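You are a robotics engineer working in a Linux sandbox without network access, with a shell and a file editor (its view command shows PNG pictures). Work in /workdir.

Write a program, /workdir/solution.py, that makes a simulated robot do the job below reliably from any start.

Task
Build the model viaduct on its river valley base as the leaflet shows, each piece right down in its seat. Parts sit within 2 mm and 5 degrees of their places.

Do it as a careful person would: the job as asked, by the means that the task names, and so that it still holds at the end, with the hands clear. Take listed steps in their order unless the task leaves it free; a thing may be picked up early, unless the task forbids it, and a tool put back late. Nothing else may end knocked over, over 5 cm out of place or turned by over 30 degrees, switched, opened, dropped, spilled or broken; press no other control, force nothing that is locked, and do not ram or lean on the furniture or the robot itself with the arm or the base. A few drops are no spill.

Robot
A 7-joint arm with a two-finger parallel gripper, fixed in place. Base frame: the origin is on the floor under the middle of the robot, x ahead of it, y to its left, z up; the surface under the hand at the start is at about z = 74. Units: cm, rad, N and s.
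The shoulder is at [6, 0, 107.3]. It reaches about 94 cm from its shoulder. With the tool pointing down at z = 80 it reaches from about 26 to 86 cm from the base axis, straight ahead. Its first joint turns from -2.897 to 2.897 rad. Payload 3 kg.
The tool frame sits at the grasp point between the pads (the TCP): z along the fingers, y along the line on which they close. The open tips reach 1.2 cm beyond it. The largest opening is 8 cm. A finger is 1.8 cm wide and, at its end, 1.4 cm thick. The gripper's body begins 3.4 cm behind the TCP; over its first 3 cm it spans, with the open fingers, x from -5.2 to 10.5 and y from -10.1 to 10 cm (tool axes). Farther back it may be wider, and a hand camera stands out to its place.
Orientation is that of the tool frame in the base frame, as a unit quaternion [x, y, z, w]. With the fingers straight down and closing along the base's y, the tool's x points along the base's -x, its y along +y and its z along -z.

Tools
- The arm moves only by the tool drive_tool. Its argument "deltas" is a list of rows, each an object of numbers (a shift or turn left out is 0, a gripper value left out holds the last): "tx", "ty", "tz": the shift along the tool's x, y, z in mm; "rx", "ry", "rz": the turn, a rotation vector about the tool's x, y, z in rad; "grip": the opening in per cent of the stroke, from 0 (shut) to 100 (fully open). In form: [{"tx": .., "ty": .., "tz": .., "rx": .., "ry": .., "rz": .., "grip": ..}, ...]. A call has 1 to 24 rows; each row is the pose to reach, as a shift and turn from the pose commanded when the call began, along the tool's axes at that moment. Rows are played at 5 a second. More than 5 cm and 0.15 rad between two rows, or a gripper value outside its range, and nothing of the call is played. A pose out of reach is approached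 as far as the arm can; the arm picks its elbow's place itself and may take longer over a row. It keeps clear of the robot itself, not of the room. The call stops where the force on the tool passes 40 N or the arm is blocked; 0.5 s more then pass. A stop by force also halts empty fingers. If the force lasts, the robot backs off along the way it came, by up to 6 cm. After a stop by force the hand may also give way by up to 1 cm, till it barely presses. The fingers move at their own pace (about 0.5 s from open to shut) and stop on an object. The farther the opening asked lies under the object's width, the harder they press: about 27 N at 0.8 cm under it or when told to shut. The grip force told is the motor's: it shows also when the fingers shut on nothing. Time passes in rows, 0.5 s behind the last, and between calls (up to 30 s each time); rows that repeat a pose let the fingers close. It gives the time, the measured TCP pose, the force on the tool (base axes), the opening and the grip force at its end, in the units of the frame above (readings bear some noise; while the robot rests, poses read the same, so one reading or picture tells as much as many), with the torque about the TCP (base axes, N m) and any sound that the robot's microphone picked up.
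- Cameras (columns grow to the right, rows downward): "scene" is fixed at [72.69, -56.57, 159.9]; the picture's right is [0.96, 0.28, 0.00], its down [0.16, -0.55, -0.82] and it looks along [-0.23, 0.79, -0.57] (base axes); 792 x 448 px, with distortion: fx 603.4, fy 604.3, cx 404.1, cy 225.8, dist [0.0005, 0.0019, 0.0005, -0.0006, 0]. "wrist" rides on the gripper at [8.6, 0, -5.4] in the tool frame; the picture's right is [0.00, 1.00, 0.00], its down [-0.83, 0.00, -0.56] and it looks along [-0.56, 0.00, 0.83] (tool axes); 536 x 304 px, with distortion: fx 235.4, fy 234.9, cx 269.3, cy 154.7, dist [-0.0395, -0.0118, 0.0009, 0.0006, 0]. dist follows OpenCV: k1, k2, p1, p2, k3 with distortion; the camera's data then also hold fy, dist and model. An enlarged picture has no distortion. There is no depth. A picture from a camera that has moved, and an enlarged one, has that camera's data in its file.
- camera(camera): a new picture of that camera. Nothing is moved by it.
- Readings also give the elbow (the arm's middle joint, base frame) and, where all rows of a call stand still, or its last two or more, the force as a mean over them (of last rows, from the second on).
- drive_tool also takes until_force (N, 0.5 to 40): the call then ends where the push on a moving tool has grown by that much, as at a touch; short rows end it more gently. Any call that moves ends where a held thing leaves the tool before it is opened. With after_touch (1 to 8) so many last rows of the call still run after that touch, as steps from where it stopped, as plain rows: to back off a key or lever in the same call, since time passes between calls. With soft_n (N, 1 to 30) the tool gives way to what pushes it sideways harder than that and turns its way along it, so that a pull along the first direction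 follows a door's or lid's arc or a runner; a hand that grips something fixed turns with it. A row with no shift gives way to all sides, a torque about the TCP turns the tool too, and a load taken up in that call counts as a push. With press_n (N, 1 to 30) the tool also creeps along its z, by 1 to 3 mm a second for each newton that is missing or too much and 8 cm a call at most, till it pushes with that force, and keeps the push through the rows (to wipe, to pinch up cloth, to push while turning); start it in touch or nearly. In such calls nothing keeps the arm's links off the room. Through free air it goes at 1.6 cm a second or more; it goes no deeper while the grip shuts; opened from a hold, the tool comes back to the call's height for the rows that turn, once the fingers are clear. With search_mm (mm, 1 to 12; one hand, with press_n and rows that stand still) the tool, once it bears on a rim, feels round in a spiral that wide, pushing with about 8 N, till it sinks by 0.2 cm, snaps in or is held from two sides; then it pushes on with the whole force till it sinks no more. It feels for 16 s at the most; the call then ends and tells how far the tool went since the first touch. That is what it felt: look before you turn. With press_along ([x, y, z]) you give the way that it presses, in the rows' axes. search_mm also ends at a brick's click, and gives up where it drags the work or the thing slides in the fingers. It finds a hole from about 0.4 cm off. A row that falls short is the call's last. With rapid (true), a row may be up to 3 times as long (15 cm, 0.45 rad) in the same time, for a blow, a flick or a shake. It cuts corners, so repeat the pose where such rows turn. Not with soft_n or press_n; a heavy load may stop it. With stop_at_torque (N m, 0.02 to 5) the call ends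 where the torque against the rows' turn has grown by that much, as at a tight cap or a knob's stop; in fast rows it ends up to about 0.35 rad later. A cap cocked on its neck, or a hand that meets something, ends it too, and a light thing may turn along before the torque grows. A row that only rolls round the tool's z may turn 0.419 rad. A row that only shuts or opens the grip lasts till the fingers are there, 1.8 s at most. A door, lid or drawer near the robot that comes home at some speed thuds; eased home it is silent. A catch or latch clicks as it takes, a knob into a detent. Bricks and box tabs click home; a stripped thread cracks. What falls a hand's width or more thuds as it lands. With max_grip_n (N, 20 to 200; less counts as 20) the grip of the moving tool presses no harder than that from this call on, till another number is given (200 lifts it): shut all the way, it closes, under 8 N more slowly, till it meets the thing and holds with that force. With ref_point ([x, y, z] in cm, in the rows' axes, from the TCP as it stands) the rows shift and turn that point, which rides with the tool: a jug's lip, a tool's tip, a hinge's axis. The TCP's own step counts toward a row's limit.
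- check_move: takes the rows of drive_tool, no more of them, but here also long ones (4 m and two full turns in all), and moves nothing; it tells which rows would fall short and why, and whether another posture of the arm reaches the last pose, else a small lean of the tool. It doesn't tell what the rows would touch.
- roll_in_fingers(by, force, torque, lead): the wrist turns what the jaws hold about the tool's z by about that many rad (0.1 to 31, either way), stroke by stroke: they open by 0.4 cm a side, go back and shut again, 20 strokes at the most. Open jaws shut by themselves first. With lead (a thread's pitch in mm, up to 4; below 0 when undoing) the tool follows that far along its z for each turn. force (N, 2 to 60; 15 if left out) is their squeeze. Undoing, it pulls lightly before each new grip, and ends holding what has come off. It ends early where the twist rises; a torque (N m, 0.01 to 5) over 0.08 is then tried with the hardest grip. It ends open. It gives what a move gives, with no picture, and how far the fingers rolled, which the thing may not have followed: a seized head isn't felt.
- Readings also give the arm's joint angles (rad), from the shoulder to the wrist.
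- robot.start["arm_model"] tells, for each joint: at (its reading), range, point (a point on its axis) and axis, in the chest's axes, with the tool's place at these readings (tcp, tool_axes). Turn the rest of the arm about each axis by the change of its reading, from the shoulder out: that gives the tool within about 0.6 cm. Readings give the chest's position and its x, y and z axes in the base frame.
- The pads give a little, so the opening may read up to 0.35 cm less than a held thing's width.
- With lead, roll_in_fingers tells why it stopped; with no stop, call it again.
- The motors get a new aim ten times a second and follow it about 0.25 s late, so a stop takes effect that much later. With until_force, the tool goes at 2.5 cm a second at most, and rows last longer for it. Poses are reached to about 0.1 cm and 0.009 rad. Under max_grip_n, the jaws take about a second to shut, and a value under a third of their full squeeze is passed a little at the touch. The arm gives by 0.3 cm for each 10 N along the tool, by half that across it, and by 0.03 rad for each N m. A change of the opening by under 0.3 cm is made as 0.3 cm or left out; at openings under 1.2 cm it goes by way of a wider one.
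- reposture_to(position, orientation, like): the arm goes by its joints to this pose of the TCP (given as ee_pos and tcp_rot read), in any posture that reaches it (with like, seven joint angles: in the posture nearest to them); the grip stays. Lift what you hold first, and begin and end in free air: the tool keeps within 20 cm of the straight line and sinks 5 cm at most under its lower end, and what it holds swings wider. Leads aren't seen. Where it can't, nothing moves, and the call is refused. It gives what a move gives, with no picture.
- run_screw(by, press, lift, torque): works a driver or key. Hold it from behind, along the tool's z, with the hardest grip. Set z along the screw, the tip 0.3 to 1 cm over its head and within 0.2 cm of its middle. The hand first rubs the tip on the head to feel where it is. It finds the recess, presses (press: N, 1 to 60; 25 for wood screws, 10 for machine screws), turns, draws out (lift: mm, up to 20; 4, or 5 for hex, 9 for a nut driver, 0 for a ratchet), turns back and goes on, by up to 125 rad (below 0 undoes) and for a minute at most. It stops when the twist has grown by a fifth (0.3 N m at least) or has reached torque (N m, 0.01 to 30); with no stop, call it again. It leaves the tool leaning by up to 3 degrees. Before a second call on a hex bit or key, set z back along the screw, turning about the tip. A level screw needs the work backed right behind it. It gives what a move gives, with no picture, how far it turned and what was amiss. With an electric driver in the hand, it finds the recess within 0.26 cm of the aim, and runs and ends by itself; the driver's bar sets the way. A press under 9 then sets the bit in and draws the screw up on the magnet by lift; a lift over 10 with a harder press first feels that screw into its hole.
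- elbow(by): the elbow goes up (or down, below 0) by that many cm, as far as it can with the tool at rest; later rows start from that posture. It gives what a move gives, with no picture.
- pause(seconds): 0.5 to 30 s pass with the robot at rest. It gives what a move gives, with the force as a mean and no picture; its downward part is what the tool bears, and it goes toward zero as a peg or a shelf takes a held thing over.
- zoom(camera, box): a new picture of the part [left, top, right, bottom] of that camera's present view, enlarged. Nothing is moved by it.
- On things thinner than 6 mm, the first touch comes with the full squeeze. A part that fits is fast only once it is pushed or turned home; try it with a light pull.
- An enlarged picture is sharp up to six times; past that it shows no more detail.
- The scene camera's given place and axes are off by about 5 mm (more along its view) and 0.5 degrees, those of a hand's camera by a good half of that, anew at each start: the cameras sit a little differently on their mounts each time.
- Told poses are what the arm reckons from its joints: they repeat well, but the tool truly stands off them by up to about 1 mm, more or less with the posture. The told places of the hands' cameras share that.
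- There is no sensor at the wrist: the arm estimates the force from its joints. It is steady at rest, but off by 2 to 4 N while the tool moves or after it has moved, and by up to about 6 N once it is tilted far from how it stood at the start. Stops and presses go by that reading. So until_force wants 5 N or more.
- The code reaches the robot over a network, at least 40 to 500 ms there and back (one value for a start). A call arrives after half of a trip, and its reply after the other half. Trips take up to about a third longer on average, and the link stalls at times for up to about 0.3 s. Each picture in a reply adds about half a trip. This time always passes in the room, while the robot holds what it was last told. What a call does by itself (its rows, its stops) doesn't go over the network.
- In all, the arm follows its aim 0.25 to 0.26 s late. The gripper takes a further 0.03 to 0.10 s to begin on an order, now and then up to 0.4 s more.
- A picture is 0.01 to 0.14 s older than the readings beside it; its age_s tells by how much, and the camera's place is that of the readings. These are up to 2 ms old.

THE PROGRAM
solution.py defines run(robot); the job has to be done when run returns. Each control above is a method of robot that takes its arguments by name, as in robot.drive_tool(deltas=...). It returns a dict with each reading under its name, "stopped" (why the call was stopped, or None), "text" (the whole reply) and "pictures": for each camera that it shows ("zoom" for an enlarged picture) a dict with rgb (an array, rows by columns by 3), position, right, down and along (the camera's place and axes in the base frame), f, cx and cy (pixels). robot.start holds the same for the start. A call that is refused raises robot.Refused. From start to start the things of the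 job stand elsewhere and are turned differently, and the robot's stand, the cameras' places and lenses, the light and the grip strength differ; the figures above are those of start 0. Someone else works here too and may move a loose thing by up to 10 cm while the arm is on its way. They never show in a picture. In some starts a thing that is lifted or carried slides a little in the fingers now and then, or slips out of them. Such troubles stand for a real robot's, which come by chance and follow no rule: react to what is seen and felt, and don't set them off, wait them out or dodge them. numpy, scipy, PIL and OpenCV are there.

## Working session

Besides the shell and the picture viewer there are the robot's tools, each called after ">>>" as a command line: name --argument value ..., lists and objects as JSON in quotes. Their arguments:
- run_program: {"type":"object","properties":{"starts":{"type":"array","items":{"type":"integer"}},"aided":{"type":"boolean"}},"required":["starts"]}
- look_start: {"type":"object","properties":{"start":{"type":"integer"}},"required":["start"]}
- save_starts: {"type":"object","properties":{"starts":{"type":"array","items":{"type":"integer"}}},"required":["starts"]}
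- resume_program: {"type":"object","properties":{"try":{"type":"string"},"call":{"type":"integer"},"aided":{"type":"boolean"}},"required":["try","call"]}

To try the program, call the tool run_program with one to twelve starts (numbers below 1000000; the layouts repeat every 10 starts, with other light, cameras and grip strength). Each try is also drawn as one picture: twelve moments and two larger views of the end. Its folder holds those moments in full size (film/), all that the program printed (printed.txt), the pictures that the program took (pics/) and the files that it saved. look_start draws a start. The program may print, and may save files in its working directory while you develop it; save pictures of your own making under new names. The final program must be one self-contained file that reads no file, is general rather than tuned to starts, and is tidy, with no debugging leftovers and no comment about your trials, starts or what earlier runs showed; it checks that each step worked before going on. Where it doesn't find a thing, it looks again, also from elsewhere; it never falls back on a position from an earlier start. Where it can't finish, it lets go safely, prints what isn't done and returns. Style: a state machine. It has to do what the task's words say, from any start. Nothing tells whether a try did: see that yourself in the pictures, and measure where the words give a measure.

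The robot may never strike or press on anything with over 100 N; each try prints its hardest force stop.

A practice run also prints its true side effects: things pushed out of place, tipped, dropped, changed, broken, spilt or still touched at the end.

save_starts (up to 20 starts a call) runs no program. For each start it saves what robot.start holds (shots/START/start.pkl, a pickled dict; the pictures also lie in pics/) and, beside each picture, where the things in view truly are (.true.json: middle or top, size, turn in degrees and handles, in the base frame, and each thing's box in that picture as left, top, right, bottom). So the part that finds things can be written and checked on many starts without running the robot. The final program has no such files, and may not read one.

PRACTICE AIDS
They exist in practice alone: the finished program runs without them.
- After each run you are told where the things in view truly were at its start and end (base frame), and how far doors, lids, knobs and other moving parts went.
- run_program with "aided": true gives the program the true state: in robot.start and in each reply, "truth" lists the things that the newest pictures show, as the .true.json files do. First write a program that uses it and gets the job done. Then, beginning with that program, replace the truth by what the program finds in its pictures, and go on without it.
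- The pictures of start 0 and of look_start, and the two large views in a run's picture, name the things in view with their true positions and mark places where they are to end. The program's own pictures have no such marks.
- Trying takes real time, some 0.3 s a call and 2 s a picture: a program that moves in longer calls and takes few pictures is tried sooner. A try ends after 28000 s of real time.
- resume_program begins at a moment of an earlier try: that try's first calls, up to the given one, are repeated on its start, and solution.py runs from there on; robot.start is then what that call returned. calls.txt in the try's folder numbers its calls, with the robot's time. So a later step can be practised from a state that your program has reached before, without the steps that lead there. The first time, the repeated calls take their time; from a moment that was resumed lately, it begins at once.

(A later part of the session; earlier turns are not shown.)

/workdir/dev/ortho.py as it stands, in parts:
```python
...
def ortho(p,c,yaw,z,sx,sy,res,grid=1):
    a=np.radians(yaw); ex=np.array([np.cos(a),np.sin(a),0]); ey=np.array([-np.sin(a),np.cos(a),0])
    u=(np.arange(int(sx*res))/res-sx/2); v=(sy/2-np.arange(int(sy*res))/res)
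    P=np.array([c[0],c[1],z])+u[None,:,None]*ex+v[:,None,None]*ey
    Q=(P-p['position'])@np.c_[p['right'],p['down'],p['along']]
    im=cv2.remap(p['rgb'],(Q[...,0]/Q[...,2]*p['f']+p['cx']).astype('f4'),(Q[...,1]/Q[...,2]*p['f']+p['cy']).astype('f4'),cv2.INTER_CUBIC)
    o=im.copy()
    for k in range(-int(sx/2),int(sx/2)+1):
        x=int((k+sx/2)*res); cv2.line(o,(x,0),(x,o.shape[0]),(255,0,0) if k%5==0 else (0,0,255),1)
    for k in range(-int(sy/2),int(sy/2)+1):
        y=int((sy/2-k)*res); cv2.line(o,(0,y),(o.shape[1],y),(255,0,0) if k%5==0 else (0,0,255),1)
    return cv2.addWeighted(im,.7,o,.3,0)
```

View /tmp/a.png

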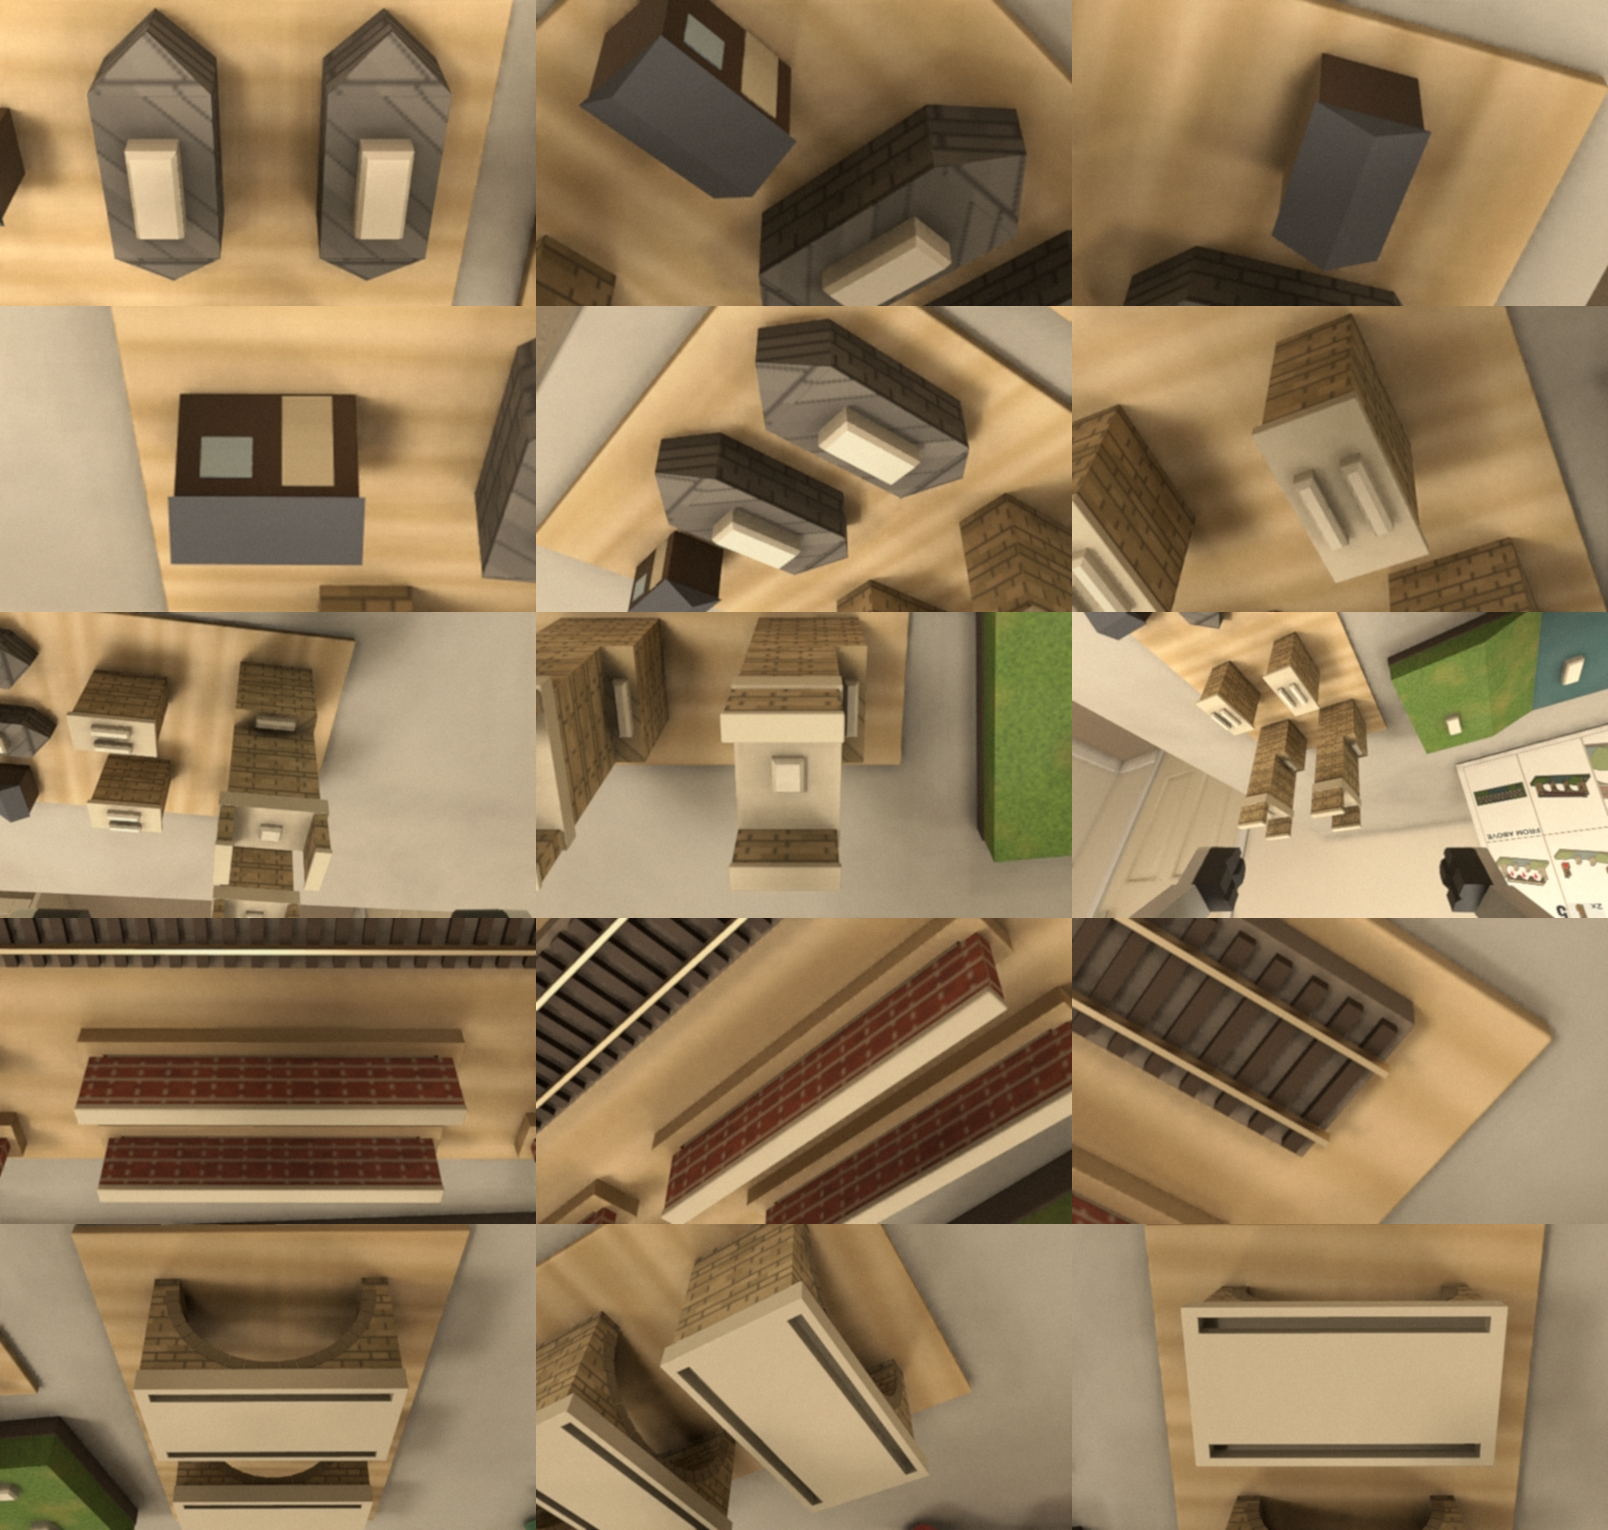

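```bash
cd /workdir; cat > dev/core.py <<'E'
import numpy as np
import cv2
from scipy.ndimage import gaussian_filter1d
from scipy.spatial import ConvexHull
from scipy.spatial.transform import Rotation

# ---------------------------------------------------------------- rigid motions

UP = np.array([0.0, 0.0, 1.0])


def pose(position=(0, 0, 0), rotation=None):
    matrix = np.eye(4)
    matrix[:3, 3] = position
    if rotation is not None:
        matrix[:3, :3] = rotation
    return matrix


def turn(vector):
    return Rotation.from_rotvec(vector).as_matrix()


def turn_vector(rotation):
    return Rotation.from_matrix(rotation).as_rotvec()


def flat_pose(x, y, z, yaw=0.0):
    return pose((x, y, z), turn(UP * yaw))


def inverse(matrix):
    return pose(-matrix[:3, :3].T @ matrix[:3, 3], matrix[:3, :3].T)


def apply(matrix, points):
    return np.asarray(points, float) @ matrix[:3, :3].T + matrix[:3, 3]


def twist_pose(twist):
    return pose(twist[:3], turn(twist[3:]))


def pose_twist(matrix):
    return np.r_[matrix[:3, 3], turn_vector(matrix[:3, :3])]


def yaw_of(matrix):
    return np.arctan2(matrix[1, 0], matrix[0, 0])


def unit(vector):
    return np.asarray(vector, float) / max(np.linalg.norm(vector), 1e-9)


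# ---------------------------------------------------------------- shapes

COLOURS = {
    "pale": (215, 195, 160), "stone": (165, 130, 80), "granite": (100, 90, 82),
    "slate": (85, 82, 85), "timber": (70, 46, 30), "door": (225, 185, 120),
    "glass": (170, 175, 155), "brick": (140, 72, 45), "grass": (98, 118, 40),
    "water": (72, 98, 88), "soil": (70, 54, 40), "wood": (210, 162, 100),
    "table": (175, 160, 135), "ballast": (75, 60, 46), "rail": (205, 175, 125),
    "slot": (80, 66, 42), "rubber": (40, 37, 35), "metal": (190, 182, 170),
}
MATERIALS = list(COLOURS)
ALBEDO = np.array([COLOURS[name] for name in MATERIALS], float)


class Shape:
    """A union of convex solids, each given as (corner points, material)."""

    def __init__(self, solids):
        self.points = np.vstack([points for points, _ in solids])
        self.faces, normals, materials, edges, first = [], [], [], [], 0
        for points, material in solids:
            owners = {}
            planes = ConvexHull(points).equations
            for index in np.unique(np.round(planes, 4) + 0.0, axis=0, return_index=True)[1]:
                normal, offset = planes[index, :3], planes[index, 3]
                ring = np.flatnonzero(np.abs(points @ normal + offset) < 1e-4)
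                spokes = points[ring] - points[ring].mean(axis=0)
                ring = ring[np.argsort(np.arctan2(np.cross(spokes[0], spokes) @ normal, spokes @ spokes[0]))] + first
                for ends in zip(ring, np.roll(ring, 1)):
                    owners.setdefault(tuple(sorted(ends)), []).append(len(self.faces))
                self.faces.append(ring)
                normals.append(normal)
                materials.append(MATERIALS.index(material))
            edges += [ends + tuple(faces) for ends, faces in owners.items() if len(faces) == 2]
            first += len(points)
        self.normals, self.materials, self.edges = np.array(normals), np.array(materials), np.array(edges)
        self.anchors = np.array([ring[0] for ring in self.faces])
        self.low, self.high = self.points.min(axis=0), self.points.max(axis=0)
        self.centre = (self.low + self.high) / 2
        self.hull = self.points[ConvexHull(self.points).vertices]


def loft(*levels):
    """Corners of stacked rectangles, each (middle x, middle y, length, width, z)."""
    return np.array([(x + i * dx / 2, y + j * dy / 2, z)
                     for x, y, dx, dy, z in levels for i in (-1, 1) for j in (-1, 1)], float)


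def block(x, y, dx, dy, bottom, top):
    return loft((x, y, dx, dy, bottom), (x, y, dx, dy, top))


def peg(x, y, dx, dy, bottom, height, bevel):
    top = bottom + height
    return loft((x, y, dx, dy, bottom), (x, y, dx, dy, top - bevel), (x, y, dx - 2 * bevel, dy - 2 * bevel, top))


def extrude(outline, axis, start, end):
    return np.array([np.insert(np.array(corner, float), axis, level) for corner in outline for level in (start, end)])


# ---------------------------------------------------------------- pictures

FEATURE_MIX = np.array([[0.33, 2.2, 0.6], [0.45, -2.2, 0.6], [0.22, 0.0, -1.2]])


def features(rgb):
    """Log brightness and two stressed log colour ratios: their steps ignore exposure and colour cast."""
    return np.log(np.maximum(rgb, 0) + 14.0) @ FEATURE_MIX


class View:
    """An undistorted picture with its camera; `told` is the camera pose before any correction."""

    def __init__(self, picture):
        self.rgb = picture["rgb"].astype(np.float32)
        self.height, self.width = self.rgb.shape[:2]
        self.f = float(picture["f"])
        self.centre = np.array([picture["cx"], picture["cy"]], float)
        axes = np.column_stack([picture["right"], picture["down"], picture["along"]])
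        self.told = pose(picture["position"], Rotation.from_matrix(axes).as_matrix())
        self.pose = self.told

    def local(self, points):
        return (points - self.pose[:3, 3]) @ self.pose[:3, :3]

    def pixels(self, local):
        return local[..., :2] / np.maximum(local[..., 2:], 0.5) * self.f + self.centre

    def project(self, points):
        return self.pixels(self.local(points))

    def inside(self, pixels, margin=0):
        return ((pixels >= margin) & (pixels <= np.array([self.width, self.height]) - 1 - margin)).all(axis=-1)

    def rays(self, pixels):
        return np.concatenate([(pixels - self.centre) / self.f, np.ones_like(pixels[..., :1])], axis=-1)


def sample(image, pixels):
    """Bilinear values of an image at a two-dimensional array of pixel positions."""
    return cv2.remap(image, pixels.astype(np.float32), None, cv2.INTER_LINEAR, borderMode=cv2.BORDER_REPLICATE)


class Body:
    def __init__(self, shape, place):
        self.shape, self.pose = shape, place


def clip_near(polygon, near=1.0):
    kept = []
    for a, b in zip(polygon, np.roll(polygon, -1, axis=0)):
        if a[2] >= near:
            kept.append(a)
        if (a[2] >= near) != (b[2] >= near):
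            kept.append(a + (b - a) * (near - a[2]) / (b[2] - a[2]))
    return np.array(kept)


class Rendering:
    """Which face of which body each pixel of a view should show. Face 0 is the bare table."""

    def __init__(self, view, bodies):
        self.view = view
        self.labels = np.zeros((view.height, view.width), np.int32)
        nearness = np.zeros(self.labels.shape, np.float32)
        across = ((np.arange(view.width) - view.centre[0]) / view.f).astype(np.float32)
        down = ((np.arange(view.height) - view.centre[1]) / view.f).astype(np.float32)[:, None]
        planes, normals, materials = [np.zeros((1, 3))], [UP[None]], [[MATERIALS.index("table")]]
        self.first, count = {}, 1
        size = np.array([view.width, view.height])
        for body in bodies:
            shape = body.shape
            local = view.local(apply(body.pose, shape.points))
            pixels = view.pixels(local)
            normal = shape.normals @ body.pose[:3, :3].T
            facing = normal @ view.pose[:3, :3]
            offset = np.einsum("ij,ij->i", facing, local[shape.anchors])
            plane = facing / np.where(np.abs(offset) < 1e-6, 1e-6, offset)[:, None]
            in_view = local[:, 2].max() > 1 and (pixels.max(axis=0) >= 0).all() and (pixels.min(axis=0) < size).all()
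            for face in np.flatnonzero(offset < -0.05) if in_view else ():
                ring = shape.faces[face]
                if local[ring, 2].max() <= 1:
                    continue
                outline = pixels[ring] if local[ring, 2].min() >= 1 else view.pixels(clip_near(local[ring]))
                x0, y0 = np.maximum(outline.min(axis=0), 0).astype(int)
                x1, y1 = np.minimum(outline.max(axis=0) + 2, size).astype(int)
                if x1 <= x0 or y1 <= y0:
                    continue
                mask = np.zeros((y1 - y0, x1 - x0), np.uint8)
                cv2.fillConvexPoly(mask, np.round((outline - (x0, y0)) * 16).astype(np.int32), 1, cv2.LINE_8, 4)
                a, b, c = plane[face].astype(np.float32)
                depth = np.minimum(a * across[x0:x1] + b * down[y0:y1] + c, 1 / max(local[ring, 2].min(), 1))
                nearer = (mask > 0) & (depth > nearness[y0:y1, x0:x1])
                nearness[y0:y1, x0:x1][nearer] = depth[nearer]
                self.labels[y0:y1, x0:x1][nearer] = count + face
            self.first[body] = count
            count += len(shape.faces)
            planes.append(plane)
            normals.append(normal)
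            materials.append(shape.materials)
        self.planes, self.normals, self.materials = np.vstack(planes), np.vstack(normals), np.concatenate(materials)
        self.colours = ALBEDO[self.materials] * (0.66 + 0.34 * self.normals[:, 2:]).clip(0.45, 1)
        self.features = features(self.colours)

    def at(self, pixels):
        x, y = np.round(pixels).astype(int).transpose(pixels.ndim - 1, *range(pixels.ndim - 1))
        return self.labels[y.clip(0, self.view.height - 1), x.clip(0, self.view.width - 1)]

    def mask(self, body):
        return (self.labels >= self.first[body]) & (self.labels < self.first[body] + len(body.shape.faces))


# ---------------------------------------------------------------- edge matching

class Edges:
    """The visible, contrasting edges of a body in one view, cut into short pieces.

    For each piece it holds how well the picture shows the expected colour step at each
    offset across the edge, and how that offset changes as the piece moves in the room."""

    PIECE, CLEAR = 14.0, 3.0

    def __init__(self, rendering, body, reach):
        view, shape = rendering.view, body.shape
        self.view, self.body, self.reach = view, body, reach
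        ends = apply(body.pose, shape.points)[shape.edges[:, :2]]
        local = view.local(ends)
        span = np.diff(view.pixels(local), axis=1)[:, 0]
        length = np.linalg.norm(span, axis=1)
        counts = np.where((local[..., 2].min(axis=1) > 1) & (length > 7), np.ceil(length / self.PIECE), 0)
        counts = counts.clip(0, 120).astype(int)
        edge = np.repeat(np.arange(len(counts)), counts)
        rank = np.arange(len(edge)) - np.repeat(np.cumsum(counts) - counts, counts)
        trim = (1.5 / length[edge].clip(1))[:, None]
        along = trim + (1 - 2 * trim) * (rank[:, None] + np.linspace(0.07, 0.93, 7)) / counts[edge, None]
        points = ends[edge, :1] + along[..., None] * (ends[edge, 1:] - ends[edge, :1])
        local = view.local(points)
        pixels = view.pixels(local)
        normal = span[edge, ::-1] * (-1, 1) / length[edge, None]

        near = np.array([rendering.at(pixels + side * 1.4 * normal[:, None]) for side in (-1, 1)])
        far = np.array([rendering.at(pixels + side * self.CLEAR * normal[:, None]) for side in (-1, 1)])
        own = shape.edges[edge, 2:] + rendering.first[body]
        owned = ((near == own[:, :1]) | (near == own[:, 1:])).any(axis=0)
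        hidden = (np.einsum("spkj,pkj->spk", rendering.planes[near], local) > 1 + 0.06 / local[..., 2]).any(axis=0)
        looks = rendering.features
        step = looks[near[1]] - looks[near[0]]
        expected = np.median(step, axis=1) if len(edge) else np.zeros((0, 3))
        clean = np.linalg.norm(looks[near] - looks[far], axis=-1).max(axis=0) < 0.22
        good = owned & ~hidden & clean & view.inside(pixels, 5) & (np.linalg.norm(step - expected[:, None], axis=-1) < 0.25)
        keep = (good.sum(axis=1) >= 5) & (np.linalg.norm(expected, axis=1) > 0.27)

        share = good[keep] / good[keep].sum(axis=1, keepdims=True)
        self.edge, self.along = edge[keep], (along[keep] * share).sum(axis=1)
        self.sides = rendering.materials[near[:, keep, 3]].T
        self.normal, self.expected = normal[keep], expected[keep]
        self.points = np.einsum("pk,pkj->pj", share, points[keep])
        middle = view.local(self.points)
        self.pixels = view.pixels(middle)
        slope = np.column_stack([self.normal, -(self.normal * middle[:, :2]).sum(axis=1) / middle[:, 2]])
        self.gradient = (slope * view.f / middle[:, 2:]) @ view.pose[:3, :3].T
        self.scores = self.shifts = np.zeros((0, 2 * reach + 1))
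        if len(self.edge):
            self._read(pixels[keep], share)

    def __len__(self):
        return len(self.edge)

    def _read(self, pixels, share):
        offsets = np.arange(-self.reach - 4, self.reach + 5)
        grid = pixels[:, :, None] + offsets[:, None] * self.normal[:, None, None]
        values = sample(self.view.rgb, grid.reshape(len(self), -1, 2)).reshape(*grid.shape[:3], 3)
        profile = np.einsum("pk,pkoc->poc", share, values)
        looks = features(profile)
        before, after = (looks[:, 1:-7] + looks[:, 2:-6]) / 2, (looks[:, 6:-2] + looks[:, 7:-1]) / 2
        size = np.linalg.norm(self.expected, axis=1, keepdims=True)
        step = np.einsum("poc,pc->po", after - before, self.expected / size)
        agreement = step / (np.linalg.norm(after - before, axis=2) + 0.03)
        change = gaussian_filter1d(profile, 0.8, axis=1, order=1)
        direction = (profile[:, 6:-2] - profile[:, 2:-6])
        direction /= np.linalg.norm(direction, axis=2, keepdims=True) + 1e-6
        left, mid, right = ((change[:, k:k + direction.shape[1]] * direction).sum(axis=2) for k in (3, 4, 5))
        peak = (mid >= left) & (mid > right) & (mid > 1.0)
        self.shifts = offsets[4:-4] + np.where(peak, 0.5 * (left - right) / np.minimum(left - 2 * mid + right, -1e-6), 0)
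        self.scores = peak * (step / (0.75 * size)).clip(0, 1) * agreement.clip(0, 1) ** 2

    def jacobian(self, frame):
        """Pixels across each edge for a small twist of the body about `frame`, in that frame's axes."""
        lever = np.cross(self.points - frame[:3, 3], self.gradient)
        return np.hstack([self.gradient @ frame[:3, :3], lever @ frame[:3, :3]])

    def match(self, predicted, width):
        """For each piece the best step near its predicted offset, and a weight for it."""
        weights = self.scores / (1 + ((self.shifts - predicted[:, None]) / width) ** 2) ** 2
        best = np.arange(len(self)), weights.argmax(axis=1)
        return self.shifts[best], weights[best]
E
cat > dev/pmodel.py <<'E'
from core import *
P=dict(
 b_l=44,b_w=15,b_soil=1.6,b_river=1.65,b_rx=8.5,b_sx=13.6,b_top=3.7,b_px=5.4,b_py=2.0,b_pw=1.3,b_pl=2.9,b_ph=.7,b_bev=.15,b_ax=17.9,b_hx=17.9,b_hy=4.7,b_hl=2.2,b_hw=1.2,b_hh=.7,
 f_w=3.2,f_l=8.6,f_s=5.6,f_h=2.3,f_pw=1.3,f_pl=2.9,f_ph=.7,
 p_w=2.5,p_l=5.0,p_cw=2.8,p_cl=5.3,p_h=5.6,p_ct=.35,p_rx=.55,p_rw=.5,p_rl=2.4,p_rh=.5,p_bev=.1,
 a_x0=-1.7,a_x1=1.7,a_lx=3.0,a_w=5.0,a_lh=5.9,a_h=12.5,a_ct=.8,a_cx0=-1.7,a_cx1=1.7,a_cw=5.8,a_py=2.45,a_pt=.8,a_pl=3.4,a_top=14.6,a_kt=.25,a_kw=.9,a_kl=3.4,a_gx=0,a_gl=1.0,a_gw=1.0,a_gh=.35,a_rx=2.35,a_rw=.5,a_rl=2.4,a_rh=.5,
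 r_l=10.7,r_w=5.0,r_dw=5.8,r_h=6.6,r_dt=.8,r_r=4.1,r_z=.6,r_sy=2.3,r_sw=.55,r_sl=9.8,
 t_l=39,t_w=3.4,t_tw=3.0,t_h=.8,t_ry=.85,t_rw=.18,t_top=1.3,t_sl=2.8,
 w_l=10.7,w_t=.45,w_kt=.6,w_h=2.8,w_kh=.25,w_z=.6,w_tl=9.7,
 h_l=3.3,h_w=2.3,h_h=2.5,h_rl=3.5,h_rw=2.6,h_top=3.4,h_dx=-.7,h_dw=.9,h_dh=2.1,h_gx=.75,h_gw=.9,h_g0=1.1,h_g1=2.0,
 o_l=11.0,o_w=1.6,o_h=.5,
)
import json,os
if os.path.exists('/workdir/dev/dims.json'): P.update(json.load(open('/workdir/dev/dims.json')))
class N:
    def __init__(s,d): s.__dict__.update(d)
def solids(name,d):
    p=N(d)
    if name=='base':
        S=[(block(0,0,p.b_l,p.b_w,0,p.b_soil),'soil'),(block(0,0,2*p.b_rx,p.b_w,p.b_soil,p.b_river),'water')]
        for s in (-1,1):
            S+=[(extrude([(s*p.b_rx,p.b_soil),(s*p.b_rx,p.b_river),(s*p.b_sx,p.b_top),(s*p.b_l/2,p.b_top),(s*p.b_l/2,p.b_soil)],1,-p.b_w/2,p.b_w/2),'grass'),
                (peg(s*p.b_px,p.b_py,p.b_pw,p.b_pl,p.b_river,p.b_ph,p.b_bev),'pale'),(peg(s*p.b_ax,p.b_py,p.b_pw,p.b_pl,p.b_top,p.b_ph,p.b_bev),'pale')]
        return S+[(peg(-p.b_hx,-p.b_hy,p.b_hl,p.b_hw,p.b_top,p.b_hh,p.b_bev),'pale')]
    if name=='footing':
        o=[(0,p.f_l/2),(0,-p.f_l/2)]+[(i*p.f_w/2,j*p.f_s/2) for i in(-1,1) for j in (-1,1)]
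        return [(extrude(o,2,0,p.f_h),'granite'),(peg(0,0,p.f_pw,p.f_pl,p.f_h,p.f_ph,p.b_bev),'pale')]
    if name=='pier':
        return [(block(0,0,p.p_w,p.p_l,0,p.p_h-p.p_ct),'stone'),(block(0,0,p.p_cw,p.p_cl,p.p_h-p.p_ct,p.p_h),'pale')]+[(peg(s*p.p_rx,0,p.p_rw,p.p_rl,p.p_h,p.p_rh,p.p_bev),'pale') for s in(-1,1)]
    if name=='abutment':   # ledge towards -x
        S=[(block((-p.a_lx-p.a_x0)/2,0,p.a_lx-p.a_x0,p.a_w,0,p.a_lh),'stone'),(block(-(p.a_x0+p.a_x1)/2,0,p.a_x1-p.a_x0,p.a_w,p.a_lh,p.a_h-p.a_ct),'stone'),
           (block(-(p.a_cx0+p.a_cx1)/2,0,p.a_cx1-p.a_cx0,p.a_cw,p.a_h-p.a_ct,p.a_h),'pale'),(peg(p.a_gx,0,p.a_gl,p.a_gw,p.a_h,p.a_gh,p.p_bev),'pale'),(peg(-p.a_rx,0,p.a_rw,p.a_rl,p.a_lh,p.a_rh,p.p_bev),'pale')]
        for s in(-1,1): S+=[(block(0,s*p.a_py,p.a_pl,p.a_pt,p.a_h,p.a_top-p.a_kt),'stone'),(block(0,s*p.a_py,p.a_kl,p.a_kw,p.a_top-p.a_kt,p.a_top),'pale')]
        return S
    if name=='arch':
        t=p.r_h-p.r_dt
        S=[(block(0,0,p.r_l,p.r_dw,t,p.r_h),'pale')]
        a=np.linspace(0,np.pi,11); x=p.r_r*np.cos(a); z=p.r_z+p.r_r*np.sin(a)
        for i in range(10): S.append((extrude([(x[i],z[i]),(x[i+1],z[i+1]),(x[i+1],t),(x[i],t)],1,-p.r_w/2,p.r_w/2),'stone'))
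        for s in(-1,1): S+=[(block(s*(p.r_r+p.r_l/2)/2,0,p.r_l/2-p.r_r,p.r_w,0,t),'stone'),(block(0,s*p.r_sy,p.r_sl,p.r_sw,p.r_h-.1,p.r_h+.01),'slot')]
        return S
    if name=='track':
        return [(loft((0,0,p.t_l,p.t_w,0),(0,0,p.t_l,p.t_tw,p.t_h)),'ballast')]+[(block(0,s*p.t_ry,p.t_l,p.t_rw,p.t_top-.2,p.t_top),'rail') for s in(-1,1)]
    if name=='parapet':
        return [(block(0,0,p.w_tl,p.w_t,0,p.w_z),'brick'),(block(0,0,p.w_l,p.w_t,p.w_z,p.w_h-p.w_kh),'brick'),(block(0,0,p.w_l,p.w_kt,p.w_h-p.w_kh,p.w_h),'pale')]
    if name=='hut':
        return [(block(0,0,p.h_l,p.h_w,0,p.h_h),'timber'),(extrude([(-p.h_rw/2,p.h_h),(p.h_rw/2,p.h_h),(0,p.h_top)],0,-p.h_rl/2,p.h_rl/2),'slate'),
                (block(p.h_dx,-p.h_w/2,p.h_dw,.04,0.01,p.h_dh),'door'),(block(p.h_gx,-p.h_w/2,p.h_gw,.04,p.h_g0,p.h_g1),'glass')]
    if name=='holder': return [(block(0,0,p.o_l,p.o_w,0,p.o_h),'wood')]
    if name=='trayA': return [(block(0,0,p.A_l,p.A_w,0,p.tray),'wood')]
    if name=='trayB': return [(block(0,0,p.B_l,p.B_w,0,p.tray),'wood')]
    if name=='trayC': return [(block(0,0,p.C_l,p.C_w,0,p.tray),'wood')]
for k,v in dict(A_l=20,A_w=32,B_l=15,B_w=32,C_l=42,C_w=13,tray=.6).items(): P.setdefault(k,v)
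def overlay(view,bodies,scale=2,edges=None):
    R=Rendering(view,bodies)
    im=cv2.resize(view.rgb.astype(np.uint8),None,fx=scale,fy=scale,interpolation=cv2.INTER_CUBIC)
    if edges is None:
        key=np.round(R.features*20).sum(1)+np.round(R.normals@[7,13,29])
        k=key[R.labels]; e=np.zeros(k.shape,bool); e[:,1:]|=k[:,1:]!=k[:,:-1]; e[1:]|=k[1:]!=k[:-1]
        y,x=np.nonzero(e); im[(y*scale).astype(int),(x*scale).astype(int)]=(0,255,255)
    else:
        for E in edges:
            if not len(E): continue
            s,w=E.match(np.zeros(len(E)),1.5)
            for p,n,ww,ss in zip(E.pixels,E.normal,w,s):
                t=np.array([-n[1],n[0]])*4; f=lambda q:tuple(np.round(((q+.5)*scale-.5)*16).astype(int).tolist())
                cv2.line(im,f(p-t),f(p+t),(0,255,255) if ww>.25 else (255,0,0),1,cv2.LINE_AA,4)
    return im
def grid(ims,cols,out):
    h=max(i.shape[0] for i in ims);w=max(i.shape[1] for i in ims)
    W=np.zeros((h*((len(ims)+cols-1)//cols),w*cols,3),np.uint8)
    for k,i in enumerate(ims): W[k//cols*h:k//cols*h+i.shape[0],k%cols*w:k%cols*w+i.shape[1]]=i
    cv2.imwrite(out,W[...,::-1])
E
cat > dev/ba.py <<'E'
import pickle,sys,time
from pmodel import *
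L=pickle.load(open('/workdir/runs/005_start6/log.pkl','rb'))
views=[View(p) for r,p in L]; grp=[i//2 for i in range(len(L))]
d=np.radians
def off(x,y,a,dx,dy): return x+dx*np.cos(d(a))-dy*np.sin(d(a)),y+dx*np.sin(d(a))+dy*np.cos(d(a))
init=[('base',44.6,59.4,74,-41),('footing',49.9,24.9,74.6,-47),('footing',54.1,20.3,74.6,-47),('pier',58.8,30.4,74.6,-47),('pier',64.3,24.5,74.6,-47),
('abutment',*off(65.6,37.8,-47,.65,0),74.6,-47),('abutment',*off(71.9,31.1,-47,.65,0),74.6,-47),('arch',6.7,72.3,74.6,-50),('arch',14.6,79,74.6,-50),('arch',22.6,85.8,74.6,-50),('track',29,43.1,74.6,-45),('hut',58.3,15.8,74.6,-47)]
for x,y in [(22.8,56.7),(32.7,46.8),(42.6,36.9),(25.3,59.3),(35.2,49.4),(45.1,39.5)]: init+=[('parapet',x,y,74.6,-45),('holder',x,y,74.6,-45)]
init+=[('trayA',*off(61.55,27.45,-47,0,-.5),74,-47),('trayB',14.6,79,74,-50),('trayC',*off(29,43.1,-45,0,4),74,-45)]
names=[i[0] for i in init]
if os.path.exists('/workdir/dev/ba_state.pkl'): poses,mount,dv=pickle.load(open('/workdir/dev/ba_state.pkl','rb'))
else: poses=[flat_pose(x,y,z,d(a)) for n,x,y,z,a in init]; mount=np.eye(4); dv=np.zeros((max(grp)+1,6))
def scene():
    shapes={n:Shape(solids(n,P)) for n in set(names)}
    for v,g in zip(views,grp): v.pose=v.told@mount@twist_pose(dv[g])
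    return [Body(shapes[n],p) for n,p in zip(names,poses)]
def iterate(reach,width,free,use=None,sv=(.04,.0012),dimsig=.15,vsel=None):
    global mount,dv
    B=scene(); keys=[k for k in P if free(k)]
    dP={}
    for n in set(names):
        p0=np.vstack([s[0] for s in solids(n,P)]); dP[n]={}
        for k in keys:
            q=dict(P);q[k]+=1e-3; dd=(np.vstack([s[0] for s in solids(n,q)])-p0)/1e-3
            if abs(dd).max()>0: dP[n][keys.index(k)]=dd
    nb=len(B);o1=3*nb;o2=o1+6;o3=o2+dv.size;n=o3+len(keys)+4
    Es=[];Js=[]
    for vi,(v,g) in enumerate(zip(views,grp)):
        if vsel and not vsel(vi): continue
        R=Rendering(v,B)
        for i,b in enumerate(B):
            if use and not use(names[i]): continue
            E=Edges(R,b,reach)
            if not len(E): continue
            J=np.zeros((len(E),n),'f4'); J[:,3*i:3*i+3]=E.jacobian(b.pose)[:,[0,1,5]]
            Jc=-E.jacobian(v.pose); J[:,o1:o2]=Jc; J[:,o2+6*g:o2+6*g+6]=Jc
            gl=E.gradient@b.pose[:3,:3]; e=b.shape.edges[E.edge]
            for k,dd in dP[names[i]].items(): J[:,o3+k]=(gl*(dd[e[:,0]]*(1-E.along[:,None])+dd[e[:,1]]*E.along[:,None])).sum(1)
            J[:,-4]=np.tanh(E.expected[:,0]*2); J[:,-3:-1]=E.normal; J[:,-1]=((E.pixels-v.centre)*E.normal).sum(1)
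            Es.append(E);Js.append(J)
    J=np.vstack(Js).astype(float)
    sig=np.r_[[.5,.5,.03]*nb,[.3]*3,[.006]*3,([sv[0]]*3+[sv[1]]*3)*len(dv),[dimsig]*len(keys),.3,.5,.5,.003]
    x0=np.zeros(n); x0[o1:o2]=pose_twist(mount); x0[o2:o3]=dv.ravel()
    x=np.zeros(n)
    for w in np.geomspace(width,max(width/3,.7),5):
        pr=np.split(J@x,np.cumsum([len(E) for E in Es])[:-1])
        m=[E.match(p,w) for E,p in zip(Es,pr)]; s=np.concatenate([a for a,b in m]); W=np.concatenate([b for a,b in m])/max(w,1)**2
        H=J.T@(J*W[:,None])+np.diag(1/sig**2); x=np.linalg.solve(H,J.T@(W*s)-x0/sig**2)
    r=s-J@x
    for i in range(nb): poses[i]=poses[i]@flat_pose(x[3*i],x[3*i+1],0,x[3*i+2])
    mount=mount@twist_pose(x[o1:o2]); dv=dv+x[o2:o3].reshape(-1,6)
    for k,kk in enumerate(keys): P[kk]+=x[o3+k]
    print(len(s),'rms',np.sqrt((W*r*r).sum()/W.sum()).round(3),'inl',np.mean((abs(r)<1)&(W>0)).round(2),'mount',pose_twist(mount).round(4),'bias',x[-4:].round(4))
    return dict(zip(keys,np.sqrt(np.diag(np.linalg.inv(H)))[o3:]))
def save():
    pickle.dump((poses,mount,dv),open('/workdir/dev/ba_state.pkl','wb')); json.dump(P,open('/workdir/dev/dims.json','w'))
E
cd dev; time python3 -c "
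from ba import *
import ba
u=lambda n:not n.startswith('tray') and n!='holder'
for reach,w in [(12,6),(8,4),(6,3)]: iterate(reach,w,lambda k:False,u,sv=(.01,.0003),vsel=lambda i:views[i].f<500)
B=scene()
grid([overlay(views[i],B,1.5) for i in (0,3,18,25,29,35,34,43,45,49)],2,'/tmp/a.png')
save()
"
```

```text
9171 rms 0.723 inl 0.68 mount [ 0.0581 -0.1555 -0.2018 -0.0039 -0.0037 -0.0016] bias [-0.7252 -0.4133 -0.5444 -0.0009]
9199 rms 0.579 inl 0.69 mount [ 0.0594 -0.1516 -0.1792 -0.0036 -0.0036 -0.0014] bias [-0.7132 -0.3967 -0.604  -0.0017]
9171 rms 0.489 inl 0.7 mount [ 0.0581 -0.1495 -0.1547 -0.0033 -0.0036 -0.0014] bias [-0.7001 -0.3993 -0.6631 -0.0023]
real	0m6.287s
user	0m6.627s
sys	0m0.335s
```

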